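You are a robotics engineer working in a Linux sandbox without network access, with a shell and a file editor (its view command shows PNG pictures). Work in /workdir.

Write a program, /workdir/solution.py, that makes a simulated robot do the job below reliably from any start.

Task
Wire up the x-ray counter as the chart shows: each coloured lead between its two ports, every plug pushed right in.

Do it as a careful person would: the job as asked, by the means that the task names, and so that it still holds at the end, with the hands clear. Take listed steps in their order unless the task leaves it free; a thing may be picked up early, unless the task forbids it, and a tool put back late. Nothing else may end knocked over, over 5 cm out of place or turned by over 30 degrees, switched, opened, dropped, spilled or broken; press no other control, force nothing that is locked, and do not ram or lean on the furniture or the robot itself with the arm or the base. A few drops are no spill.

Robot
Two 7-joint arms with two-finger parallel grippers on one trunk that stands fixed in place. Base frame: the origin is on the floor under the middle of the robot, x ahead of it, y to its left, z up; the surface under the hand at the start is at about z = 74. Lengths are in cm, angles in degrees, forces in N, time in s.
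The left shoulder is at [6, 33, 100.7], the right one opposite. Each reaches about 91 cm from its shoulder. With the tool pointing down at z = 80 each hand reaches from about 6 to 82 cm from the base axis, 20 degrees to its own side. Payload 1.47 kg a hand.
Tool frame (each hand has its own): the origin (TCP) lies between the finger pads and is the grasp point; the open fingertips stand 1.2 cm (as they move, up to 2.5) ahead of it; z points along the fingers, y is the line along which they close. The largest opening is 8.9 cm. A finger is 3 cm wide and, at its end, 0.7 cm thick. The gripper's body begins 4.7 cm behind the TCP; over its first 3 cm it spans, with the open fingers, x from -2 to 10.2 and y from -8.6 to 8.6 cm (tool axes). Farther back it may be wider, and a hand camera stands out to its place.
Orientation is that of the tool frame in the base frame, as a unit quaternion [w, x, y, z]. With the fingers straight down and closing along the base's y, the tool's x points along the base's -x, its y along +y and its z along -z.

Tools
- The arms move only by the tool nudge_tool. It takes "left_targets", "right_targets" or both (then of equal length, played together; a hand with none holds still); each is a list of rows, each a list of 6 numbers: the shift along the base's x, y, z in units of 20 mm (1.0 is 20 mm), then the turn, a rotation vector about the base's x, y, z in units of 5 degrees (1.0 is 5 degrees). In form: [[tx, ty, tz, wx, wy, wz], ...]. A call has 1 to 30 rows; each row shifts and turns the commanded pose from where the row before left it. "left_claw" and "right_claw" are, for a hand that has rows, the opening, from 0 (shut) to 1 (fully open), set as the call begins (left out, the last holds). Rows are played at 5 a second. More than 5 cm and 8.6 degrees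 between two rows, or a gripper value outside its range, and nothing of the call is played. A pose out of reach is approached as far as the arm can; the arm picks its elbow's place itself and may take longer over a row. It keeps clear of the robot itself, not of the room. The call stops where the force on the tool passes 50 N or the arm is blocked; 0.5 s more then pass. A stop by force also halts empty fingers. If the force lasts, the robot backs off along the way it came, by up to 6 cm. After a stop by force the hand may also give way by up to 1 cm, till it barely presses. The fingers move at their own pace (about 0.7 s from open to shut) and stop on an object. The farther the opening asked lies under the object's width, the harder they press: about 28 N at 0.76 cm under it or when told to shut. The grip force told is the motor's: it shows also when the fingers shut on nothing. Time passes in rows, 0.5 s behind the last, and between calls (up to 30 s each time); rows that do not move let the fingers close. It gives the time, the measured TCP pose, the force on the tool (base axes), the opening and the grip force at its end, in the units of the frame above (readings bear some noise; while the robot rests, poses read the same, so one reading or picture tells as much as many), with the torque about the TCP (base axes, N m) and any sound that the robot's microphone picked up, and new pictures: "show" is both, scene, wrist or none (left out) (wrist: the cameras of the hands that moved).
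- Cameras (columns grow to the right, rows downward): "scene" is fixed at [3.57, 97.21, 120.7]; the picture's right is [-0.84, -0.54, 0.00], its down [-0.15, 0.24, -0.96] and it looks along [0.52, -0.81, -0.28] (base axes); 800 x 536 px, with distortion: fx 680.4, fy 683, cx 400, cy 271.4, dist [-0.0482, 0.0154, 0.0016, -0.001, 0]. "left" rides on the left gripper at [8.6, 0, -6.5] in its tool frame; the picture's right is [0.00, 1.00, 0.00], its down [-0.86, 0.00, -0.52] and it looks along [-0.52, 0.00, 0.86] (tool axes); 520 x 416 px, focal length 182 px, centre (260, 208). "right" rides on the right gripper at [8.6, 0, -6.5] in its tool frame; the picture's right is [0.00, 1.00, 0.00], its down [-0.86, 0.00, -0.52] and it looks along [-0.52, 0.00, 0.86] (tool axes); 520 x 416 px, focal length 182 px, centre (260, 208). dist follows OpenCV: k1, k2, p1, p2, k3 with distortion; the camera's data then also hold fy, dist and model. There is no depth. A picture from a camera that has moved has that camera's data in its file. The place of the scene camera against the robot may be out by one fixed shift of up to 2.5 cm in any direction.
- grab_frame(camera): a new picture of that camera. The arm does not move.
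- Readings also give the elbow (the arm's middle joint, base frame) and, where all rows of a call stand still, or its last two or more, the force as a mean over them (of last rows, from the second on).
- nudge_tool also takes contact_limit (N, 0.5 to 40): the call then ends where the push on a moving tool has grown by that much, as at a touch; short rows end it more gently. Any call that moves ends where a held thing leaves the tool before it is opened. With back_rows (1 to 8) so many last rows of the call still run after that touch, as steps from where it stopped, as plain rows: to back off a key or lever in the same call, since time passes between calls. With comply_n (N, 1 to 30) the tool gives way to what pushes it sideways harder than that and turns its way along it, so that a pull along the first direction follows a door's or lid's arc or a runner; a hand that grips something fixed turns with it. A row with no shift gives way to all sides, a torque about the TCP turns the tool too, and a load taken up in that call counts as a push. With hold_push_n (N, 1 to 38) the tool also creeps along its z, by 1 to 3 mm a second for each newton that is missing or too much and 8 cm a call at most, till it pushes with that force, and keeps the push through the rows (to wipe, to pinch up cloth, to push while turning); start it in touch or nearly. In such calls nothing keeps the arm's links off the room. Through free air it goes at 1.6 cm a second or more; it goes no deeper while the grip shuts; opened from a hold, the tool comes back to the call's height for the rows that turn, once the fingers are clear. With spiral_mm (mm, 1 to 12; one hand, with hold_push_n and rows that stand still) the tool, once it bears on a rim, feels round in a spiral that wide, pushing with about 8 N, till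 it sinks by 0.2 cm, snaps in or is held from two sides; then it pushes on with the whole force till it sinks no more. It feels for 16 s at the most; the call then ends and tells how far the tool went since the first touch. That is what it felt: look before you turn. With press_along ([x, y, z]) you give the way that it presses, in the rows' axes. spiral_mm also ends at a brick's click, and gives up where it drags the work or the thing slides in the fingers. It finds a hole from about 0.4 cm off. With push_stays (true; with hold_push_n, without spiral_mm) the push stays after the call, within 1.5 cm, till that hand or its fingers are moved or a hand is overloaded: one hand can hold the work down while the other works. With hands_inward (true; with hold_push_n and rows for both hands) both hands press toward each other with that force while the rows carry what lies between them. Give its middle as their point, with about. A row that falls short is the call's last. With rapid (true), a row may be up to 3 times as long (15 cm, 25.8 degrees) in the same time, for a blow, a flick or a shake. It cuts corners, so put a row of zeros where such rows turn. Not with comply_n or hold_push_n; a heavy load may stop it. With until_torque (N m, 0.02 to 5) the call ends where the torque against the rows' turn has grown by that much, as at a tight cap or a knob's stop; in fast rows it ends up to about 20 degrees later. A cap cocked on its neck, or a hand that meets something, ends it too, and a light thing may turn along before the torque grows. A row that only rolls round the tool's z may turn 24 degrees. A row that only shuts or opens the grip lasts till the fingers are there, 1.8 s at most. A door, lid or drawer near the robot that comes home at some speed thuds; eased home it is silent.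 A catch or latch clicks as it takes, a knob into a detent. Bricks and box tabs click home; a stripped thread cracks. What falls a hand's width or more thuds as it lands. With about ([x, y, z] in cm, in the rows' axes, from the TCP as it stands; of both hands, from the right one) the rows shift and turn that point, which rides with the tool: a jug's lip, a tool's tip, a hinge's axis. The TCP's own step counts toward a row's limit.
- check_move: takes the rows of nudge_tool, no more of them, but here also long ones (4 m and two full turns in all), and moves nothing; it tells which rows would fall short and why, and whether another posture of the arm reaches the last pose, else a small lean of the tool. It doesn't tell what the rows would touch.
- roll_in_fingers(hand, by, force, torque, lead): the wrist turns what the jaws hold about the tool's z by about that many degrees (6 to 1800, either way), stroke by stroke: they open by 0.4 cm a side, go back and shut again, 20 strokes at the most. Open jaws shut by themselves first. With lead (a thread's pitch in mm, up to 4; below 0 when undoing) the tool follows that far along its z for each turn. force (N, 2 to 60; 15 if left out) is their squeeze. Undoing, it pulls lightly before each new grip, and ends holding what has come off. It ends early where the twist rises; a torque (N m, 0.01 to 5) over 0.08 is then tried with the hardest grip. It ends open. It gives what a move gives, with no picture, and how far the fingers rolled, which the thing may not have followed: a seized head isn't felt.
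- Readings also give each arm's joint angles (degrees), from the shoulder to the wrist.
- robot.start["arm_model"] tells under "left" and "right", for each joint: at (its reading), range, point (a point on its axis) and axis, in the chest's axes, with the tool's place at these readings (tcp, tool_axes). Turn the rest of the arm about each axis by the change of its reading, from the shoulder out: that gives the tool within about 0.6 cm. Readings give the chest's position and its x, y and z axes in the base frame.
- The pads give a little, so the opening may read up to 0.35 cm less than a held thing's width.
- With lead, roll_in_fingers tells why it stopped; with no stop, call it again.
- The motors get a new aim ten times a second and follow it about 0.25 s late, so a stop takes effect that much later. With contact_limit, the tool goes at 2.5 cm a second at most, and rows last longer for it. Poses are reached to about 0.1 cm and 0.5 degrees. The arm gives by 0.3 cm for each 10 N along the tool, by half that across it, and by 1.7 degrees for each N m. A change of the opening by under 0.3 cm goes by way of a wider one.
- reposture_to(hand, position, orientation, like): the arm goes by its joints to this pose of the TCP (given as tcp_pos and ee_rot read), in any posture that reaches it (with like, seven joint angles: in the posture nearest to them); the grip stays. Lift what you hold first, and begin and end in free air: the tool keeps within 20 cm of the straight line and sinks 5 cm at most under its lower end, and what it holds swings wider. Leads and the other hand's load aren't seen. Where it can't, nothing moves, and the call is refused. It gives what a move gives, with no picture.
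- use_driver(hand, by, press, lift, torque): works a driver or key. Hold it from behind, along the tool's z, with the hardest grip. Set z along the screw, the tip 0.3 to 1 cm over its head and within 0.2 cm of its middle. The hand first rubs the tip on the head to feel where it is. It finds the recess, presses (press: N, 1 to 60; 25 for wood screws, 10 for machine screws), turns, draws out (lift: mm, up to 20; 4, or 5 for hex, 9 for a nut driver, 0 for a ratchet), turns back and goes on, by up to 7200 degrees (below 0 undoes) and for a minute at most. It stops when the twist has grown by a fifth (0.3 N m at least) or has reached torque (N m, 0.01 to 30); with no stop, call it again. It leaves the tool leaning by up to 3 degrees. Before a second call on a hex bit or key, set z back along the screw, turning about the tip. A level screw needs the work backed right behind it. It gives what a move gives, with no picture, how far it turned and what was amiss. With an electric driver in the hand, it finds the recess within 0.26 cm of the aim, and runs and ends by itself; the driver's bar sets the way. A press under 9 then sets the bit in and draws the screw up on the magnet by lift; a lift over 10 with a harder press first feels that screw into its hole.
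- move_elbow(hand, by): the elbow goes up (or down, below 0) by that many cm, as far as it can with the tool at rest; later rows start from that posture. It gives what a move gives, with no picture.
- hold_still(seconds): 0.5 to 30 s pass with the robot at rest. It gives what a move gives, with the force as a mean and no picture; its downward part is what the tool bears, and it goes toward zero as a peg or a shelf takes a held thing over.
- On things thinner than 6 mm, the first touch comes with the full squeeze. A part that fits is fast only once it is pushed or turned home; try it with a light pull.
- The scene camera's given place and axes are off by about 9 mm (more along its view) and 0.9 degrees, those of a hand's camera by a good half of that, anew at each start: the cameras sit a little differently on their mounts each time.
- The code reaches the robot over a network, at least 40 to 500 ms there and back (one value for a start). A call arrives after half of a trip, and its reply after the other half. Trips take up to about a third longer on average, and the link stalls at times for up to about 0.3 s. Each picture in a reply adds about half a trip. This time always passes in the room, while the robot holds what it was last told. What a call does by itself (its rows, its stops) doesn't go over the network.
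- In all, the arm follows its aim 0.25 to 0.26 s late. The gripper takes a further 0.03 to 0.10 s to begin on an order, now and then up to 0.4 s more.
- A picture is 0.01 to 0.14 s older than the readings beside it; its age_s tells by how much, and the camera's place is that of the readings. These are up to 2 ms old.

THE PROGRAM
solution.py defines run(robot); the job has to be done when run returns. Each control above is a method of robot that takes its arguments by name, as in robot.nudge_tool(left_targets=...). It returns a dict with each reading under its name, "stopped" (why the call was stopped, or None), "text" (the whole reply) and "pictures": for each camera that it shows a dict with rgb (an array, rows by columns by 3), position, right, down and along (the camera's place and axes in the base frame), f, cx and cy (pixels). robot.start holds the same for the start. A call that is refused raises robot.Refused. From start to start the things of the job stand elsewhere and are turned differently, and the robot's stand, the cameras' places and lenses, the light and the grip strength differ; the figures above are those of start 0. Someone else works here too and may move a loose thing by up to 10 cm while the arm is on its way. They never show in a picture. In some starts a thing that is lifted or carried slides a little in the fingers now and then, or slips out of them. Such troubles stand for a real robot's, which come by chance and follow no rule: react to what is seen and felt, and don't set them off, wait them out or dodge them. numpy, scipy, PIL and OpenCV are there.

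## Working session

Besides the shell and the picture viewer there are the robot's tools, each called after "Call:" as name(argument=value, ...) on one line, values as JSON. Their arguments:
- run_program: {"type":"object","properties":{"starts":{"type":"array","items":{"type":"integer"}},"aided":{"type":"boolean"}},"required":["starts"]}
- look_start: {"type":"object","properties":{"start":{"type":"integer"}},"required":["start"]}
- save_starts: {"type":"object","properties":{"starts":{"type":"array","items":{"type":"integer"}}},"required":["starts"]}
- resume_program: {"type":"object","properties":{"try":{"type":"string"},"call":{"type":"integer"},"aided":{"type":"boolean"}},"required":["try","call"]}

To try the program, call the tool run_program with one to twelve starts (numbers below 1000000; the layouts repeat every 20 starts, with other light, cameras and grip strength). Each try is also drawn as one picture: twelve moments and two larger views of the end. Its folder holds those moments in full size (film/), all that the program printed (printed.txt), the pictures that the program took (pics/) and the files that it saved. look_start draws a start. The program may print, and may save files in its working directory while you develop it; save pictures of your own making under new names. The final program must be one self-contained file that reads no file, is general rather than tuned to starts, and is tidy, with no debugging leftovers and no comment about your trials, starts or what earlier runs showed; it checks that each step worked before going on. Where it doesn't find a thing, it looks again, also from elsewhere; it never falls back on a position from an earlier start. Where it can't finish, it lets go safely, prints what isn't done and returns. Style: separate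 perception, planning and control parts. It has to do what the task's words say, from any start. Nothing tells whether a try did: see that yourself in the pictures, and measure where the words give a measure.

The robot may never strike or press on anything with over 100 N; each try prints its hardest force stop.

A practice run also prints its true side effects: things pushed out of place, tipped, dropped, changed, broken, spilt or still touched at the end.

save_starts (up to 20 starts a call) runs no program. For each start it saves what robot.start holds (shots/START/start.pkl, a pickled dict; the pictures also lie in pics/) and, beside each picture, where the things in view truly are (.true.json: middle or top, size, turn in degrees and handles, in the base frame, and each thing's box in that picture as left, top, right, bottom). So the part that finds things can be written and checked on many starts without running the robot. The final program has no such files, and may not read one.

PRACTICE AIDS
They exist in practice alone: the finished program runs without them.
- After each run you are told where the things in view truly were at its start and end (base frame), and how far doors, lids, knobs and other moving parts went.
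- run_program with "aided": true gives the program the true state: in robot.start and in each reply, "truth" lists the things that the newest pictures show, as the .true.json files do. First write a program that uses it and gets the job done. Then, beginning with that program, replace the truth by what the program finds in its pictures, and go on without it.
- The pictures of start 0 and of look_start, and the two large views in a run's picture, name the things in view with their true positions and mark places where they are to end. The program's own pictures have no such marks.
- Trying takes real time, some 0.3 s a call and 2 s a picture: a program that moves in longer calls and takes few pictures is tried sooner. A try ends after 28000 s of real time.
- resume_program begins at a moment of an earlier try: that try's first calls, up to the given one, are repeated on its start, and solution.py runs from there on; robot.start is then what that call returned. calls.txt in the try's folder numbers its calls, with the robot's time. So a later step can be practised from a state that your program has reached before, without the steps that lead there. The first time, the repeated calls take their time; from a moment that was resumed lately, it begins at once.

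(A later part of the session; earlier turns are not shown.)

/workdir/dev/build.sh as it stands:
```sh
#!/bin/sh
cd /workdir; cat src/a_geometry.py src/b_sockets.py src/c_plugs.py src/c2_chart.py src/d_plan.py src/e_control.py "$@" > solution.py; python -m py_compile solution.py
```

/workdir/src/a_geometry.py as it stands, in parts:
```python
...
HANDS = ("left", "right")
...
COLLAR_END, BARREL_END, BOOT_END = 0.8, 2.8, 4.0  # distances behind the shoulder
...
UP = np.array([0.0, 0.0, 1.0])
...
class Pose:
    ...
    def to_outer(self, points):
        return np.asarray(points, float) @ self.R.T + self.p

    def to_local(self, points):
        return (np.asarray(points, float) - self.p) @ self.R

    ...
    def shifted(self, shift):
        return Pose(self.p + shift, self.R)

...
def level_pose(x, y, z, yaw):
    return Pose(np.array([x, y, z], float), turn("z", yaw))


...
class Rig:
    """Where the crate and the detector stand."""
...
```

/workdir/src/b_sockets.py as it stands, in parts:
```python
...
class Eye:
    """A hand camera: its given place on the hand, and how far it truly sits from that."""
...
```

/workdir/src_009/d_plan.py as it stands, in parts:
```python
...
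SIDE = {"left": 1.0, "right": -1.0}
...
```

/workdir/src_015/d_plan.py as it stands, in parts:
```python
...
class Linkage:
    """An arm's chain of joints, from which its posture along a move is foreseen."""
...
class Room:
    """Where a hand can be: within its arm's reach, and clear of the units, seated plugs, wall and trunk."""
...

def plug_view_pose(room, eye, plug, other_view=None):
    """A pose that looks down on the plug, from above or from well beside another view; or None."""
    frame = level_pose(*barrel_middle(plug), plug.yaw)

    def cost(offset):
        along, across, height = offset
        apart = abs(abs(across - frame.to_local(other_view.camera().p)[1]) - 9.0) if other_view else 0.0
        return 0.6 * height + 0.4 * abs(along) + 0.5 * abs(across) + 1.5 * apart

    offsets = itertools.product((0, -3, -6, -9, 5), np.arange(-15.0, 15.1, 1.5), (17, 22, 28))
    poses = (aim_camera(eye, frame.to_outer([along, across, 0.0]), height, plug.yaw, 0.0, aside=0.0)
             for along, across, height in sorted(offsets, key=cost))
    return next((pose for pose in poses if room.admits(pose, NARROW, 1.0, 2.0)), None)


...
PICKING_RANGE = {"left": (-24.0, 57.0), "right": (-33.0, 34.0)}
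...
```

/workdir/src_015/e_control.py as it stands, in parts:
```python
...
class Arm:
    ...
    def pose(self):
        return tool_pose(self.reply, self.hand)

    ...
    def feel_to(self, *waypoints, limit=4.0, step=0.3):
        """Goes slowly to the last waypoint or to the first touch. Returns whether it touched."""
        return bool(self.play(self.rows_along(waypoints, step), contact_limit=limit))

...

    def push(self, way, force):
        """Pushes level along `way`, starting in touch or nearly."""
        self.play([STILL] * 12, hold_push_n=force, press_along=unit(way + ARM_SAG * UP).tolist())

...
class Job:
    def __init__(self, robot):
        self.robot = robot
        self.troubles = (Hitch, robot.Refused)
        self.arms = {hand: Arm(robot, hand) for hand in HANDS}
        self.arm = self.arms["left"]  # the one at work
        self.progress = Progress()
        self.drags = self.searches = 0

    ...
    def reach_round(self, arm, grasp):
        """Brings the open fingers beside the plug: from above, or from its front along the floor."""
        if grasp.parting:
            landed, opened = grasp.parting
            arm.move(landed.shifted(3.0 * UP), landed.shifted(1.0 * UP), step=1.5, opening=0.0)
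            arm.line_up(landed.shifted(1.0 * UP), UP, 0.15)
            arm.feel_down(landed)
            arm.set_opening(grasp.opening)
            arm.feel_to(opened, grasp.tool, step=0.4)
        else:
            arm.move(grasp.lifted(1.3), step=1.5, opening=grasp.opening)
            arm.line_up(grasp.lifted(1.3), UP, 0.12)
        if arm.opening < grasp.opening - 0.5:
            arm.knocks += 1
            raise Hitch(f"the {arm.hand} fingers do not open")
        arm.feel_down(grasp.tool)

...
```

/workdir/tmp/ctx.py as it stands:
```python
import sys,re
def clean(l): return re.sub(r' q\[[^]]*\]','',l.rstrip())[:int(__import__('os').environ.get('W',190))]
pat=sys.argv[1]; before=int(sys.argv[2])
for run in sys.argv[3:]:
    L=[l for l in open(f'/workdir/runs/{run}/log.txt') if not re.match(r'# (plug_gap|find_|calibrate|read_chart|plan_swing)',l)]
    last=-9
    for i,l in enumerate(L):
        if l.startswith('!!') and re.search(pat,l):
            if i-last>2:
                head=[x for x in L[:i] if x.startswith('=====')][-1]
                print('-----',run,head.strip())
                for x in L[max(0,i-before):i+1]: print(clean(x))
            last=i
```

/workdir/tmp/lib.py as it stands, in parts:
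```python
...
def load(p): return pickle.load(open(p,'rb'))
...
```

```bash
cd /workdir; python - <<'E'
import cv2,numpy as np
ns=[122,123,124,125,127,128,129,130,131,133,134,135,136,137,140,152]
ims=[]
for n in ns:
    im=cv2.imread(f'runs/016_start112/pics/{n:03d}_right.png'); im=cv2.resize(im,(390,312),interpolation=cv2.INTER_AREA); cv2.putText(im,str(n),(4,18),0,0.6,(0,255,255),2); ims.append(im)
cv2.imwrite('tmp/a.png',np.vstack([np.hstack(ims[i:i+4]) for i in range(0,16,4)]))
E
```

```text
(no output)
```

View /workdir/tmp/a.png

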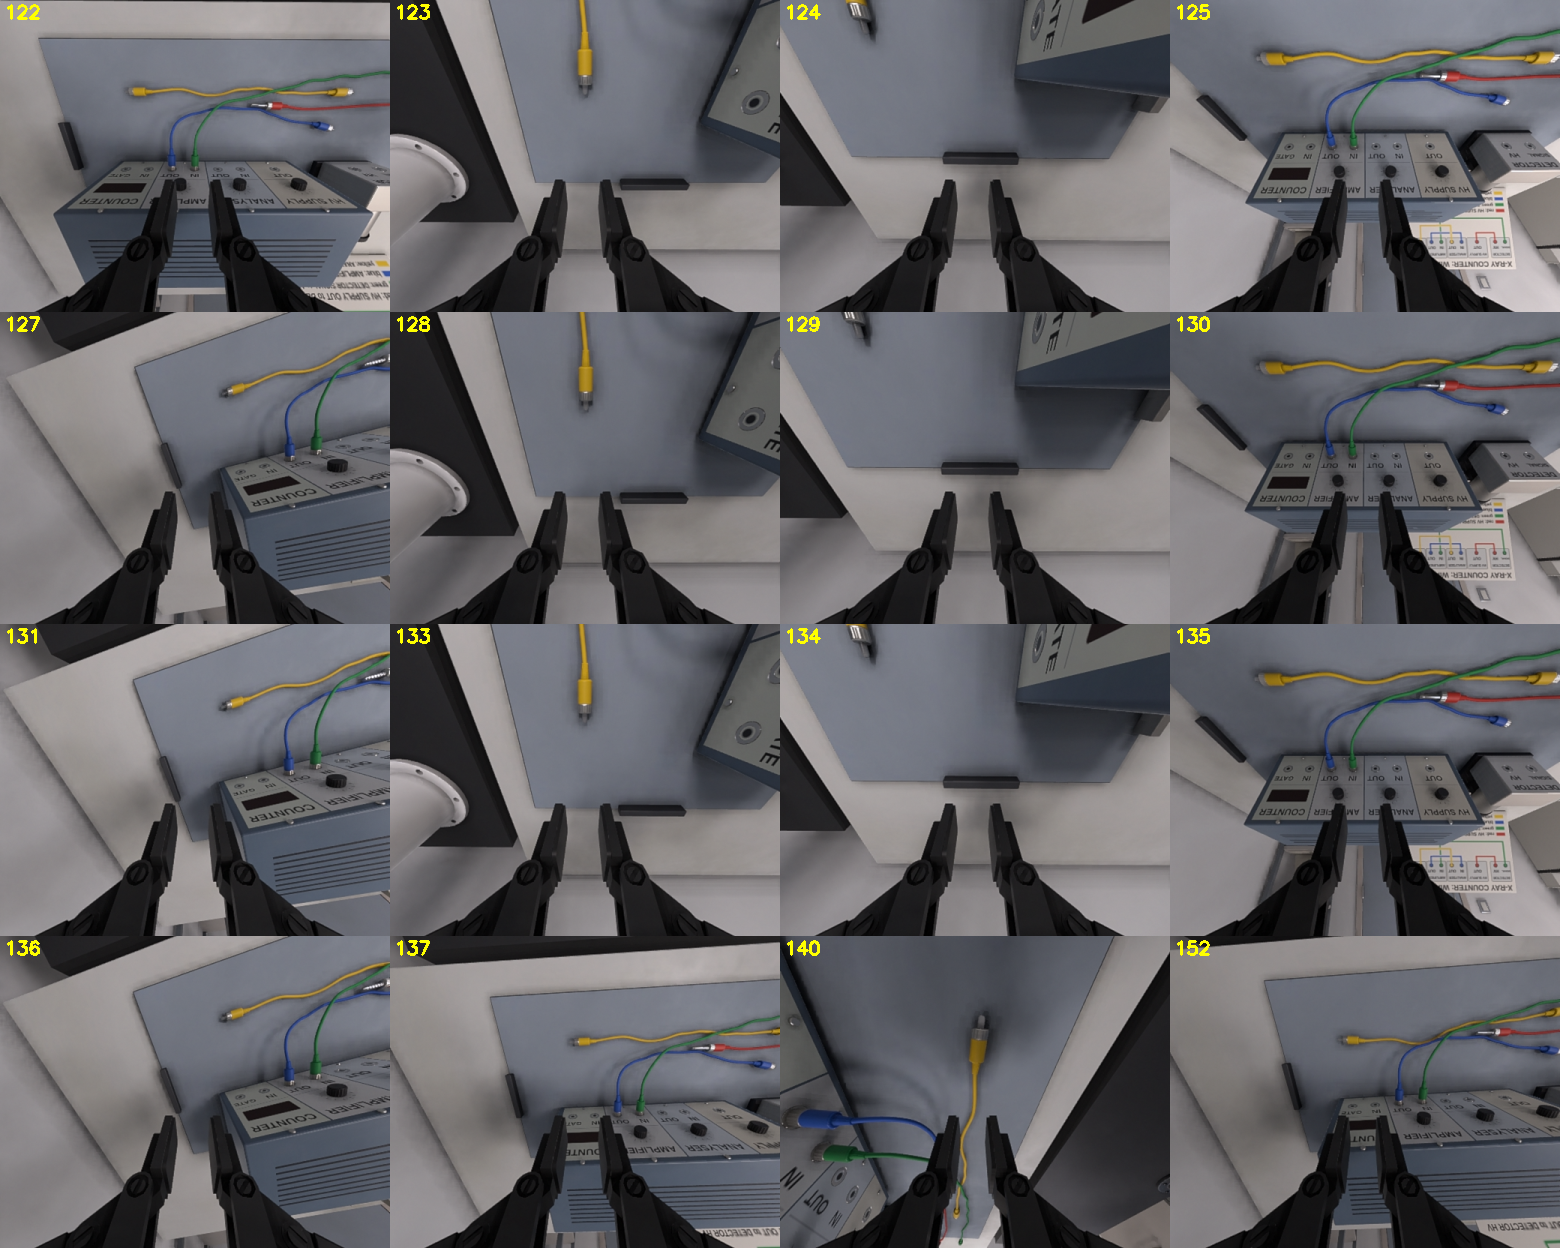

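```bash
cd /workdir; cat tmp/lib.py; cat tmp/fake.py | head -150
```

```text
import pickle,sys,json,time,glob,os
for _n in ['a_geometry','b_sockets','c_plugs','c2_chart','d_plan','e_control']:
    if os.path.exists(f'/workdir/src/{_n}.py'): exec(compile(open(f'/workdir/src/{_n}.py').read(),f'/workdir/src/{_n}.py','exec'))
np.set_printoptions(precision=2,suppress=True,linewidth=200)
def load(p): return pickle.load(open(p,'rb'))
def draw_plug(im,view,plug,z=1,col=(255,255,255)):
    for f,r in [((COLLAR_END,.7),(BARREL_END,.7)),((BARREL_END,.4),(BOOT_END,.28))]:
        pts=np.vstack([np.c_[np.full(len(RING),-s),rad*RING] for s,rad in (f,r)])
        px=np.clip((view.project(plug.to_outer(pts))+.5)*z-.5,-3000,3000)
        cv2.polylines(im,[cv2.convexHull(np.round(px*16).astype(np.int32))],True,col,1,cv2.LINE_AA,4)
def bgr(view,z=1): return cv2.resize(view.rgb[:,:,::-1].astype(np.uint8),None,fx=z,fy=z,interpolation=cv2.INTER_CUBIC)
def sheet(ims,cols,name='tmp/a.png'):
    ims=list(ims)
    while len(ims)%cols: ims.append(ims[0]*0)
    cv2.imwrite(name,np.vstack([np.hstack(ims[i:i+cols]) for i in range(0,len(ims),cols)]))
def calib007(s,h):
    d=load(f'shots/{s}/start.pkl'); eye=Eye(d,h); g=find_board([View(Eye(d,h),d) for h in HANDS])
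    V=[View(eye,load(f'runs/007_start{s}/{h}{i}.pkl')) for i in range(4)]
    m=match_ports(V[0],'crate',g,4); m2=match_ports(V[0],'detector',m[0]@level_pose(0,30,0,0),4)
    rig=Rig({'crate':m[0],'detector':m2[0]}); S=[(V[0],{**m[1],**m2[1]})]
    for v in V[1:]:
        S.append((v,track_ports(v,rig,PORTS,1.2))); rig,e=calibrate(eye,rig,S)
    eye.neutral=board_chroma(V[0],rig.crate)
    return eye,rig
def loadv(p):
    d=load(p)
    for c in d['pictures']: d['pictures'][c]['rgb']=cv2.imdecode(d['pictures'][c]['rgb'],1)
    if 'dbg' not in d: return d,None,None,None
    g=d['dbg']; eye=Eye(d,g['hand']); eye.mount=Pose(*g['mount']); eye.error=g['error']; eye.neutral=g['neutral']
    rig=Rig({k:Pose(*v) for k,v in g['rig'].items()})
    return d,ColourView(eye,d),rig,g
exec(open('/workdir/tmp/lib.py').read())
W={"red": ["DETECTOR HV", "HV SUPPLY OUT"], "green": ["DETECTOR SIGNAL", "AMPLIFIER IN"], "blue": ["ANALYSER IN", "AMPLIFIER OUT"], "yellow": ["ANALYSER OUT", "COUNTER IN"]}
class Refused(Exception): pass
class Fake:
    Refused=Refused
    def __init__(s,n,seed=0,chaos=0.0):
        s.start=load(f'shots/{n}/start.pkl'); s.rng=np.random.default_rng(seed); s.chaos=chaos
        T=json.load(open(glob.glob(f'shots/{n}/pics/*scene.true.json')[0])); T=T if isinstance(T,list) else T['things']
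        c=[t for t in T if t['name']=='module crate'][0]; yaw=wrap(c['yaw']+90) if 'yaw' in c else 0
        crate=level_pose(*c['centre'][:2],74.8,yaw)@level_pose(-7,0,0,0)
        s.rig=Rig({'crate':crate,'detector':crate@level_pose(0,30,0,0)})
        s.plugs={}
        for col,x,a,b in (('blue',-6.05,-16.7,22.7),('red',-9.8,-5.8,37.8),('yellow',-13.45,-13.7,25.8),('green',-17.2,-22.2,40.3)):
            s.plugs[col,0]=crate@level_pose(x,a,.7,-90); s.plugs[col,1]=crate@level_pose(x,b,.7,90)
        s.seated={}; s.held={h:None for h in HANDS}
        s.L={h:Linkage(s.start,h) for h in HANDS}; s.q={h:np.array(s.start[h+'_joint angles']) for h in HANDS}
        s.pose={h:s.L[h].chain(s.q[h])[0] for h in HANDS}; s.w={h:8.87 for h in HANDS}; s.t=0; s.swings=0; s.log=[]; s.ext={h:[] for h in HANDS}; s.near=99
    def reply(s,text='',stopped=None):
        r={'text':text,'stopped':stopped,'clock':s.t,'pictures':{}}
        for h in HANDS:
            x,y,z,w=Rotation.from_matrix(s.pose[h].R).as_quat()
            r.update({h+'_tcp_pos':s.pose[h].p.tolist(),h+'_ee_rot':[w,x,y,z],h+'_gripper_width':s.w[h],h+'_ft_force':[0,0,0],h+'_joint angles':s.q[h].tolist()})
        return r
    def record(s,h):
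        _,P,_=s.L[h].chain(s.q[h]); s.ext[h].append(np.r_[s.q[h],SIDE[h]*P[3,1],P[3,2],np.linalg.norm(P[5]-P[0]),s.L[h].strain(s.q[h],s.rig.crate),s.t])
        o=other_hand(h); Q=s.L[o].chain(s.q[o])[1]
        def seg(P,T): return np.vstack([np.linspace(P[3],P[5],6),np.linspace(P[5],T.p,5),T.to_outer([[10,0,-8]])])
        s.near=min(s.near,np.linalg.norm(seg(P,s.pose[h])[:,None]-seg(Q,s.pose[o]),axis=-1).min())
    def reposture_to(s,hand,position,orientation,like):
        s.q[hand]=s.L[hand].solve(np.array(like),s.pose[hand]); s.t+=1.3; s.swings+=1; s.record(hand); s.log.append(f'{s.t:.0f} swing {hand} {np.round(like)}'); return s.reply()
    def nudge_tool(s,show='none',**k):
        h='left' if 'left_targets' in k else 'right'; rows=k[h+'_targets']; text=''
        assert 1<=len(rows)<=30
        if h+'_claw' in k:
            w=k[h+'_claw']*8.87
            if w<1.3 and not s.held[h]:
                for key,p in s.plugs.items():
                    if key not in s.seated and np.linalg.norm(s.pose[h].to_local(p.p)[1])<.6 and np.linalg.norm(s.pose[h].p-p.p)<4.5:
                        s.held[h]=(key,s.pose[h].inverse()@p,p)
            if w>1.6 and s.held[h]:
                key,_,orig=s.held[h]; s.held[h]=None; p=s.plugs[key]; oth=(key[0],1-key[1])
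                port=[x for x in PORTS if np.linalg.norm(s.rig.port(x).p-p.p)<1.0]
                if not port: s.plugs[key]=p=level_pose(*p.p[:2],75.5,p.yaw)
                if port:
                    s.seated[key]=port[0]
                    if oth not in s.seated and s.chaos:
                        l=s.rig.crate.inverse()@s.plugs[oth]; r=s.rng.normal(size=3)*s.chaos
                        s.plugs[oth]=s.rig.crate@level_pose(np.clip(l.p[0]+3*r[0],-24,-3),l.p[1]+3*r[1],.7,l.yaw+20*r[2])
                elif oth not in s.seated: s.plugs[oth]=s.plugs[oth].shifted(s.rig.crate.R[:,1]*((p.p-orig.p)@s.rig.crate.R[:,1]))
            s.w[h]=1.4 if s.held[h] else w
        for r in rows:
            assert np.linalg.norm(r[:3])*2<=5 and np.linalg.norm(r[3:])*5<=8.6,r
            s.pose[h]=Pose(s.pose[h].p+2*np.array(r[:3]),Rotation.from_rotvec(5*np.array(r[3:]),degrees=True).as_matrix()@s.pose[h].R)
            if np.abs(r).max()>0: s.q[h]=s.L[h].solve(s.q[h],s.pose[h]); s.record(h)
            s.t+=.2
        s.t+=.9
        if s.held[h]: s.plugs[s.held[h][0]]=s.pose[h]@s.held[h][1]
        if 'hold_push_n' in k: text='heard: snap'
        return s.reply(text)
class View:
    def __init__(s,eye,reply): s.eye=eye; s.tool=tool_pose(reply,eye.hand); s.rgb=None
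    def camera(s): return s.tool@s.eye.mount
    def sees(s,p):
        l=s.camera().to_local(p); return l[2]>1 and abs(l[0]/l[2])<1.35 and abs(l[1]/l[2])<1.08
ColourView=View
F=None
find_board=lambda v:F.rig.crate
find_unit=lambda v,ports,g:(F.rig.units[PORTS[ports[0]][0]],dict.fromkeys(ports))
track_ports=lambda *a,**k:dict.fromkeys(PORTS)
calibrate=lambda eye,rig,s:(rig,0.0)
board_chroma=lambda *a:0
read_chart=lambda rgb:W
find_loose_plugs=lambda v,rig,c,seated:[p.shifted(0) for k,p in F.plugs.items() if k[0]==c and k not in F.seated and v.sees(p.p)]
fit_loose_plug=lambda vs,c,flat,floor:flat
sits_as_gripped=lambda *a:True
port_shift=lambda *a:np.zeros(3)
shows_port=lambda v,s:v.sees(s.p)
plug_gap=lambda v,c,s:0.0 if any(np.linalg.norm(F.rig.port(p).p-s.p)<.5 for p in F.seated.values()) else None
lead_cover=lambda *a,**k:0.0
find_cable=lambda v,rig,c:[level_pose(*p.to_outer([-k,0,0])[:2],75.0,p.yaw) for key,p in F.plugs.items() if key[0]==c and key not in F.seated for k in range(5,14)]
def _tr(name):
    f=getattr(Job,name)
    def g(job,*a):
        def sh(x):
            if isinstance(x,Errand): return f'{x.colour} {x.port} {x.hand} ({x.plug_x:.1f},{x.plug_y:.1f},{x.plug.yaw:.0f})'
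            return '' if isinstance(x,Arm) else str(x)
        F.log.append(f'{F.t:.0f} {name} '+' '.join(map(sh,a))); return f(job,*a)
    setattr(Job,name,g)
for _n in ('connect','drag','haul','search','recover','put_down','press_home','look_over'): _tr(_n)
_pg=plan_grasp
def plan_grasp(*a):
    r=_pg(*a); F.log.append('     grasp '+(f'o{r.opening} tilt {r.grip.tilt:.0f} bite {r.grip.bite:.2f} sb {r.grip.setback:.2f} a{np.round(wrist_angles(a[0].hand,r.tool))} {len(r.parting)}' if r else 'none')); return r
if __name__=='__main__':
    chaos=float(os.environ.get('CHAOS',0))
    for n in map(int,sys.argv[1:]):
        F=Fake(n%20,n,chaos); t=time.time(); print('==',n,F.rig.crate.p,round(F.rig.crate.yaw,1)); run(F)
        print(f'  sim {F.t:.0f} cpu {time.time()-t:.0f} swings {F.swings} near {F.near:.0f}')
        for h in HANDS:
            E=np.array(F.ext[h]); E=E[E[:,-1]>12]; print('  ',h[0],'min',np.round(E.min(0)[:-1]).astype(int),'max',np.round(E.max(0)[:-1]).astype(int),'at',round(E[E[:,-2].argmax(),-1]))
        if os.environ.get('V'): print('\n'.join(F.log))
```

```bash
cd /workdir; cat > tmp/t_viewpose.py <<'E'
exec(open('/workdir/tmp/lib.py').read())
import inspect
src=open('/workdir/src/d_plan.py').read()
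a=src.index('def plug_view_pose'); b=src.index('# -----',a)
body=src[a:b]
G={}
for name,t in (('old','(0, -3, -6, -9, 5)'),('new','(0, -3, -6, -9, 2)')):
    exec(body.replace('(0, -3, -6, -9, 5)',t).replace('(0, -3, -6, -9, 2)',t),globals()); G[name]=plug_view_pose
rng=np.random.default_rng(int(sys.argv[1])); C=Counter()
class V:
    def __init__(s,eye,tool): s.eye,s.tool=eye,tool
    def camera(s): return s.tool@s.eye.mount
def inpic(v,plug):
    l=v.camera().to_local(plug.to_outer([[0,0,0],[-BOOT_END,0,0]])); return (np.abs(l[:,0]/l[:,2])<1.4).all() and (np.abs(l[:,1]/l[:,2])<1.11).all()
for i in range(250):
    n=rng.integers(20); d=load(f'shots/{n}/start.pkl')
    T=json.load(open(glob.glob(f'shots/{n}/pics/*scene.true.json')[0])); T=T if isinstance(T,list) else T['things']
    c=[t for t in T if t['name']=='module crate'][0]
    crate=level_pose(*c['centre'][:2],74.8,0)@level_pose(-7,0,0,0); rig=Rig({'crate':crate,'detector':crate@level_pose(0,30,0,0)})
    h=HANDS[i%2]; y=rng.uniform(*PICKING_RANGE[h]); plug=crate@level_pose(rng.uniform(-20,-5),y,.7,SIDE[h]*rng.normal(85,25))
    room=Room(rig,[],Linkage(d,h)); eye=Eye(d,h); res=[]
    for name in G:
        p=G[name](room,eye,plug); q=p and G[name](room,eye,plug,V(eye,p))
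        if q is None: r='none'
        elif not(inpic(V(eye,p),plug) and inpic(V(eye,q),plug)): r='cut'
        elif abs((V(eye,p).camera().p-V(eye,q).camera().p)@plug.R[:,1])<4: r='near'
        else: r='ok'
        res.append(r)
    C[tuple(res)]+=1
    if res[1]!='ok': print(res,h,n,crate.p[:2],crate.to_local(plug.p)[:2],round(plug.yaw))
print(C)
E
(python tmp/t_viewpose.py 1 > tmp/o1.txt &  python tmp/t_viewpose.py 2 > tmp/o2.txt; wait); tail -25 tmp/o1.txt; tail -25 tmp/o2.txt
```

```text
['none', 'none'] left 13 [ 48.9 -12. ] [-14.51 -23.78] 120
['cut', 'none'] right 5 [48.9 -2. ] [-8.56 31.6 ] -125
['cut', 'none'] right 11 [53.7 -7.7] [-5.72 29.55] -129
Counter({('ok', 'ok'): 242, ('cut', 'ok'): 5, ('cut', 'none'): 2, ('none', 'none'): 1})
['cut', 'none'] right 5 [48.9 -2. ] [-13.31  32.79] -121
['cut', 'none'] left 8 [48.4 -7. ] [ -8.16 -22.87] 123
['cut', 'near'] left 4 [ 53.9 -12. ] [ -8.82 -17.84] 81
['cut', 'near'] right 9 [53.4  2.4] [-19.44  33.84] -61
['none', 'none'] left 4 [ 53.9 -12. ] [ -5.91 -23.83] 71
['none', 'none'] left 13 [ 48.9 -12. ] [ -5.57 -19.49] 107
Counter({('ok', 'ok'): 240, ('cut', 'ok'): 4, ('cut', 'none'): 2, ('cut', 'near'): 2, ('none', 'none'): 2})
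```

```bash
cd /workdir; sed -i 's/itertools.product((0, -3, -6, -9, 5), np.arange/itertools.product((0, -3, -6, -9, 2), np.arange/' src/d_plan.py; grep -n "0, -3, -6, -9" src/d_plan.py; ls runs/016_start123/pics | grep png | tail -26 | tr '\n' ' '; python - <<'E'
import cv2,numpy as np,glob
fs=[f'runs/016_start112/pics/{n}.png' for n in ('270_right','272_left','273_left','274_left','275_left','277_left')]
ims=[]
for f in fs:
    im=cv2.imread(f); cv2.putText(im,f[-13:-4],(4,18),0,0.6,(0,255,255),2); ims.append(im)
cv2.imwrite('tmp/a.png',np.vstack([np.hstack(ims[i:i+3]) for i in range(0,6,3)]))
E
```

```text
279:    offsets = itertools.product((0, -3, -6, -9, 2), np.arange(-15.0, 15.1, 1.5), (17, 22, 28))
184_left.png 185_left.png 186_left.png 187_left.png 194_left.png 206_left.png 208_right.png 209_right.png 210_right.png 218_right.png 228_right.png 230_left.png 231_left.png 232_left.png 233_left.png 235_left.png 236_left.png 242_left.png 253_left.png 254_left.png 255_left.png 256_left.png 263_left.png 271_left.png 272_left.png 275_right.png 
```

View /workdir/tmp/a.png

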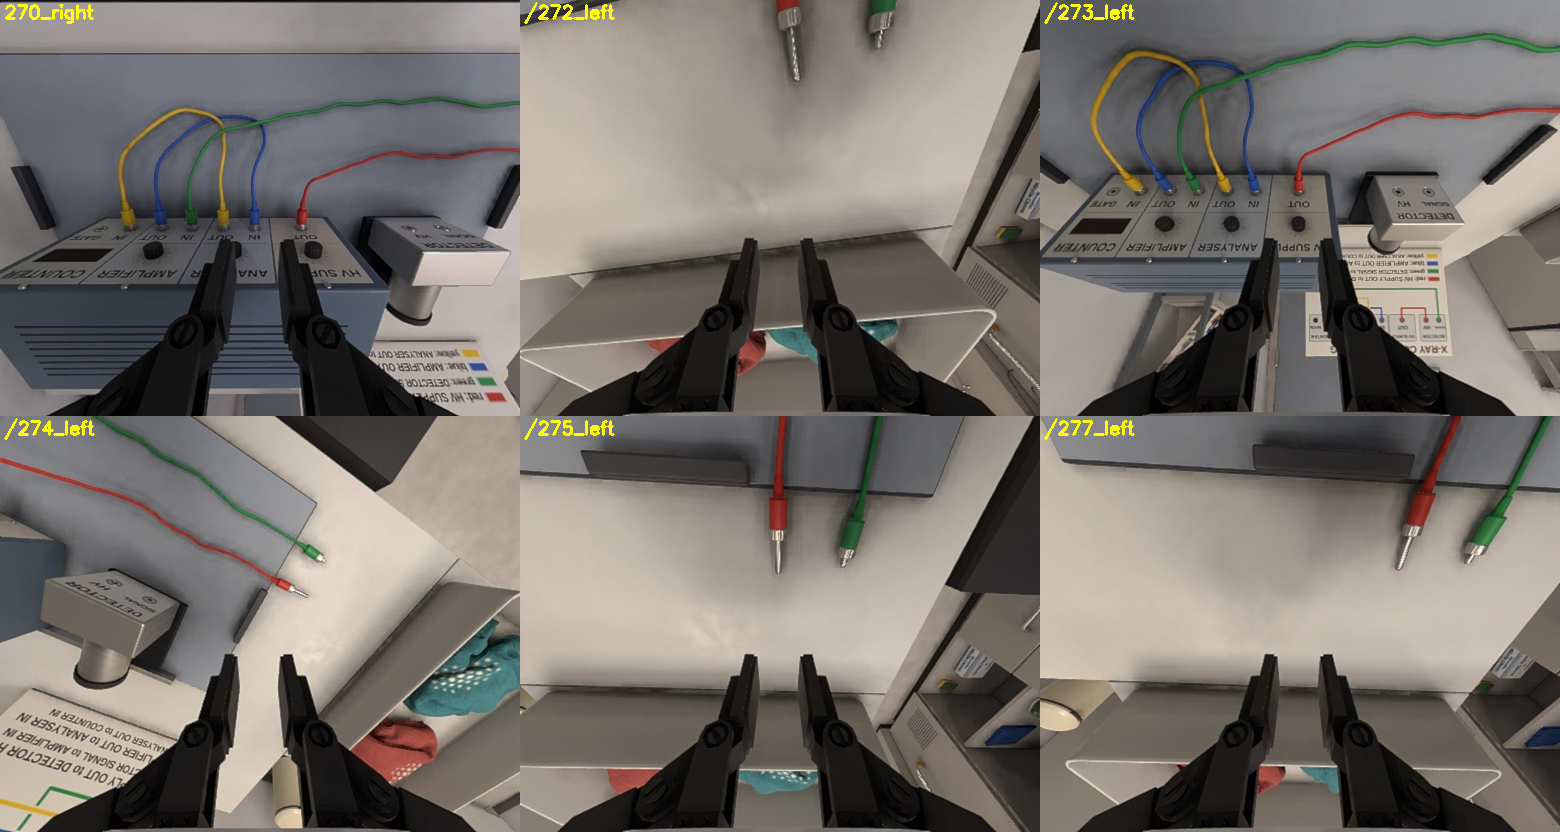

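```bash
cd /workdir; W=170 python tmp/ctx.py 'met something' 13 015_start101 015_start103 015_start106 | cut -c1-170
```

```text
----- 015_start101 ===== connect yellow ANALYSER OUT left y19.7
# fit_plug yellow flat=False (-15.61,19.87,0.70) y97 p0.2 [0.93 0.95]
# fit_plug yellow flat=True (-15.61,19.87,0.70) y97 p0.0 [0.93 0.95]
# plan_grasp open 2.5 sb 2.60 h 2.20 tilt 16.0 bite 0.37 roll 0 cost -1.51 PART [-4.71 -0.7   1.35]
  108 t 349.8 l n10 p[-15.44  17.35   5.93] a[97.2 15.8 -0. ] F[ 0.3 -0.2 -0.4] w2.49 g0 ey28  PIC 108
# fit_plug yellow flat=False (-15.61,19.88,0.71) y97 p0.5 [0.93 0.95 0.93]
# fit_plug yellow flat=True (-15.61,19.88,0.70) y97 p0.0 [0.93 0.95 0.93]
# plan_grasp open 2.5 sb 2.60 h 2.20 tilt 16.0 bite 0.37 roll 0 cost -1.51 PART [-4.71 -0.7   1.35]
  109 t 354.6 l n 9 p[-15.05  22.11   3.9 ] a[97.2 16.2  0.2] F[ 0.1 -0.  -0.3] w0.00 g17 ey29
  110 t 356.0 l n 3 p[-15.24  22.27   3.9 ] a[97.1 15.9 -0.5] F[ 0. -0.  0.] w0.00 g17 ey29
  111 t 357.9 l n 6 p[-15.13  22.29   2.87] a[97.2 16.4  0.2] F[ 0.2 -0.3 -0.2] w0.00 g17 ey28 {'contact_limit': 4.0}
  112 t 359.3 l n 2 p[-15.16  22.29   2.89] a[97.2 16.4  0.2] F[-0.3  0.1  0.1] w2.46 g0 ey29
  113 t 361.0 l n18 p[-15.87  22.08   2.84] a[97.  15.8  0. ] F[ 0.7 -0.3  0.6] w2.46 g0 ey29 {'contact_limit': 4.0}  ['stopped in row 5 (left hand): TOUCH']
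  114 t 363.1 l n19 p[-15.74  20.78   2.84] a[96.7 15.8  0. ] F[ 0.1  0.8 -0.6] w2.46 g0 ey29 {'contact_limit': 4.0}  ['stopped in row 7 (left hand): TOUCH']
!! pick_up HITCH the fingers met something beside the yellow plug
----- 015_start103 ===== connect blue AMPLIFIER OUT right y-8.1
   72 t 230.1 r n 6 p[-23.51 -13.23  11.17] a[-100.4   -0.2   -0. ] F[-0.3  0.2 -0.2] w2.49 g0 ey-40  PIC 072
# fit_plug blue flat=False (-13.24,-8.14,0.73) y-101 p1.2 [0.93 0.93]
# fit_plug blue flat=True (-13.23,-8.14,0.70) y-100 p0.0 [0.93 0.93]
# plan_grasp open 2.5 sb 2.60 h 2.20 tilt 16.0 bite 0.37 roll 0 cost -1.08 PART [-4.71  1.4   1.35]
   73 t 234.7 r n10 p[-12.75  -5.56   6.04] a[-100.1   15.9   -0.1] F[ 0.1  0.2 -0.2] w2.49 g0 ey-28  PIC 073
# fit_plug blue flat=False (-13.21,-8.14,0.66) y-100 p-0.5 [0.93 0.93 0.92]
# fit_plug blue flat=True (-13.22,-8.13,0.70) y-100 p0.0 [0.93 0.93 0.92]
# plan_grasp open 2.5 sb 2.60 h 2.20 tilt 16.0 bite 0.37 roll 0 cost -1.17 PART [-4.71  1.4   1.35]
   74 t 239.1 r n 9 p[-12.23 -10.68   3.93] a[-100.    16.2    0.2] F[ 0.2  0.2 -0.4] w0.00 g23 ey-29
   75 t 240.9 r n 6 p[-12.12 -10.72   2.81] a[-100.1   15.9   -0.2] F[ 0.3 -0.2  0.1] w0.00 g23 ey-29 {'contact_limit': 4.0}
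   76 t 242.3 r n 2 p[-12.09 -10.7    2.87] a[-100.1   15.9   -0.2] F[0.3 0.2 1.3] w2.50 g0 ey-29
   77 t 244.4 r n20 p[-13.63 -10.29   2.86] a[-100.1   16.2    0.2] F[ 2.2 -0.6  1.7] w2.52 g0 ey-29 {'contact_limit': 4.0}  ['stopped in row 7 (right hand): TOUCH']
   78 t 246.0 r n18 p[-13.58  -9.42   2.87] a[-100.1   16.2    0.2] F[-0.8  0.5  1.5] w2.52 g0 ey-29 {'contact_limit': 4.0}  ['stopped in row 5 (right hand): TOUCH']
!! pick_up HITCH the fingers met something beside the blue plug
----- 015_start106 ===== connect yellow ANALYSER OUT left y19.7
  111 t 364.4 l n 9 p[-15.44  26.62  11.47] a[92.5  0.   0.2] F[-0.2 -0.4  0. ] w2.47 g0 ey40  PIC 111
  112 t 367.2 l n 6 p[-6.89 27.1  11.16] a[93.   0.2 -0.1] F[ 0.3 -0.1 -0.1] w2.47 g0 ey35  PIC 112
# fit_plug yellow flat=False (-15.31,19.84,0.79) y92 p0.5 [0.91 0.93]
# fit_plug yellow flat=True (-15.32,19.84,0.70) y92 p0.0 [0.9  0.93]
# plan_grasp open 2.5 sb 2.60 h 2.20 tilt 16.0 bite 0.37 roll 0 cost -1.52 PART [-4.71 -0.    1.35]
  113 t 372.0 l n10 p[-15.19  17.21   6.19] a[92.5 15.8 -0. ] F[ 0.1 -0.3 -0.2] w2.47 g0 ey30  PIC 113
# fit_plug yellow flat=False (-15.30,19.83,0.68) y93 p-2.5 [0.91 0.94 0.91]
# plan_grasp open 2.5 sb 2.60 h 2.07 tilt 16.0 bite 0.50 roll 0 cost -1.63 PART [-4.77  0.    1.15]
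  114 t 376.3 l n 9 p[-15.41  22.25   3.76] a[93.1 13.6 -0. ] F[0.  0.2 0. ] w0.00 g23 ey31
  115 t 378.3 l n 6 p[-15.47  22.12   2.84] a[93.1 13.6 -0. ] F[ 0.  -0.2  0.1] w0.00 g23 ey31 {'contact_limit': 4.0}
  116 t 379.7 l n 2 p[-15.46  22.12   2.85] a[93.1 13.6 -0. ] F[ 0.1 -0.1  0.1] w2.48 g0 ey31
  117 t 381.3 l n17 p[-15.38  22.23   2.81] a[93.2 13.3  0.4] F[0.7 0.7 0. ] w2.48 g0 ey31 {'contact_limit': 4.0}  ['stopped in row 4 (left hand): TOUCH']
  118 t 382.5 l n19 p[-15.4   22.22   2.82] a[93.2 13.3  0.4] F[0.3 1.  0.4] w2.48 g0 ey31 {'contact_limit': 4.0}  ['stopped in row 2 (left hand): TOUCH']
!! pick_up HITCH the fingers met something beside the yellow plug
```

```bash
cd /workdir; python - <<'E'
p='src/e_control.py'; s=open(p).read()
s=s.replace('''    def push(self, way, force):
''','''    def slide_to(self, goal):
        """Feels its way along the floor; after a touch it goes on a little higher."""
        for lift in (0.0, 0.08, 0.15):
            end = goal.shifted(lift * UP)
            if not self.feel_to(self.pose.shifted(UP * max(0.0, end.p[2] - self.pose.p[2])), end, step=0.4):
                break

    def push(self, way, force):
''',1)
s=s.replace('''            arm.feel_to(opened, grasp.tool, step=0.4)
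''','''            arm.slide_to(opened)
            arm.slide_to(grasp.tool)
''',1)
s=s.replace('''        self.troubles = (Hitch, robot.Refused)
''','''        self.troubles = (Hitch, robot.Refused, ValueError)  # the last: a fit that breaks down on a poor picture
''',1)
open(p,'w').write(s)
E
sh dev/build.sh dev/tail.py; awk 'length>120{print FILENAME": "FNR": "length}' src/*.py; (python tmp/fake.py 12 > tmp/o1.txt & CHAOS=1 python tmp/fake.py 25 > tmp/o2.txt; wait); cat tmp/o1.txt tmp/o2.txt | cut -c1-160
```

```text
== 12 [43.9 -7.  74.8] 0.0
Done: all four leads are right in their ports.
  sim 497 cpu 50 swings 2 near 20
   l min [ -57  -53  -41  114  -67   12 -159   24  122   15   -5] max [ 60  17  48 178  18  77 -30  45 130  46   0] at 460
   r min [ -20  -48  -20  107  -42   14 -156   20  123   18   -5] max [ 62  32  48 173  19  74 -15  42 130  48  -1] at 368
== 25 [48.9 -2.  74.8] 0.0
Done: all four leads are right in their ports.
  sim 545 cpu 51 swings 16 near 19
   l min [ -53  -54  -53  111  -83   11 -170   21  121   19   -5] max [ 86  20  52 171  28  82  -5  53 130  47   0] at 51
   r min [ -25  -58  -13   86  -55   18 -153   18  118   17   -5] max [ 54  46  58 174  33  78 -13  39 130  55   0] at 200
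```

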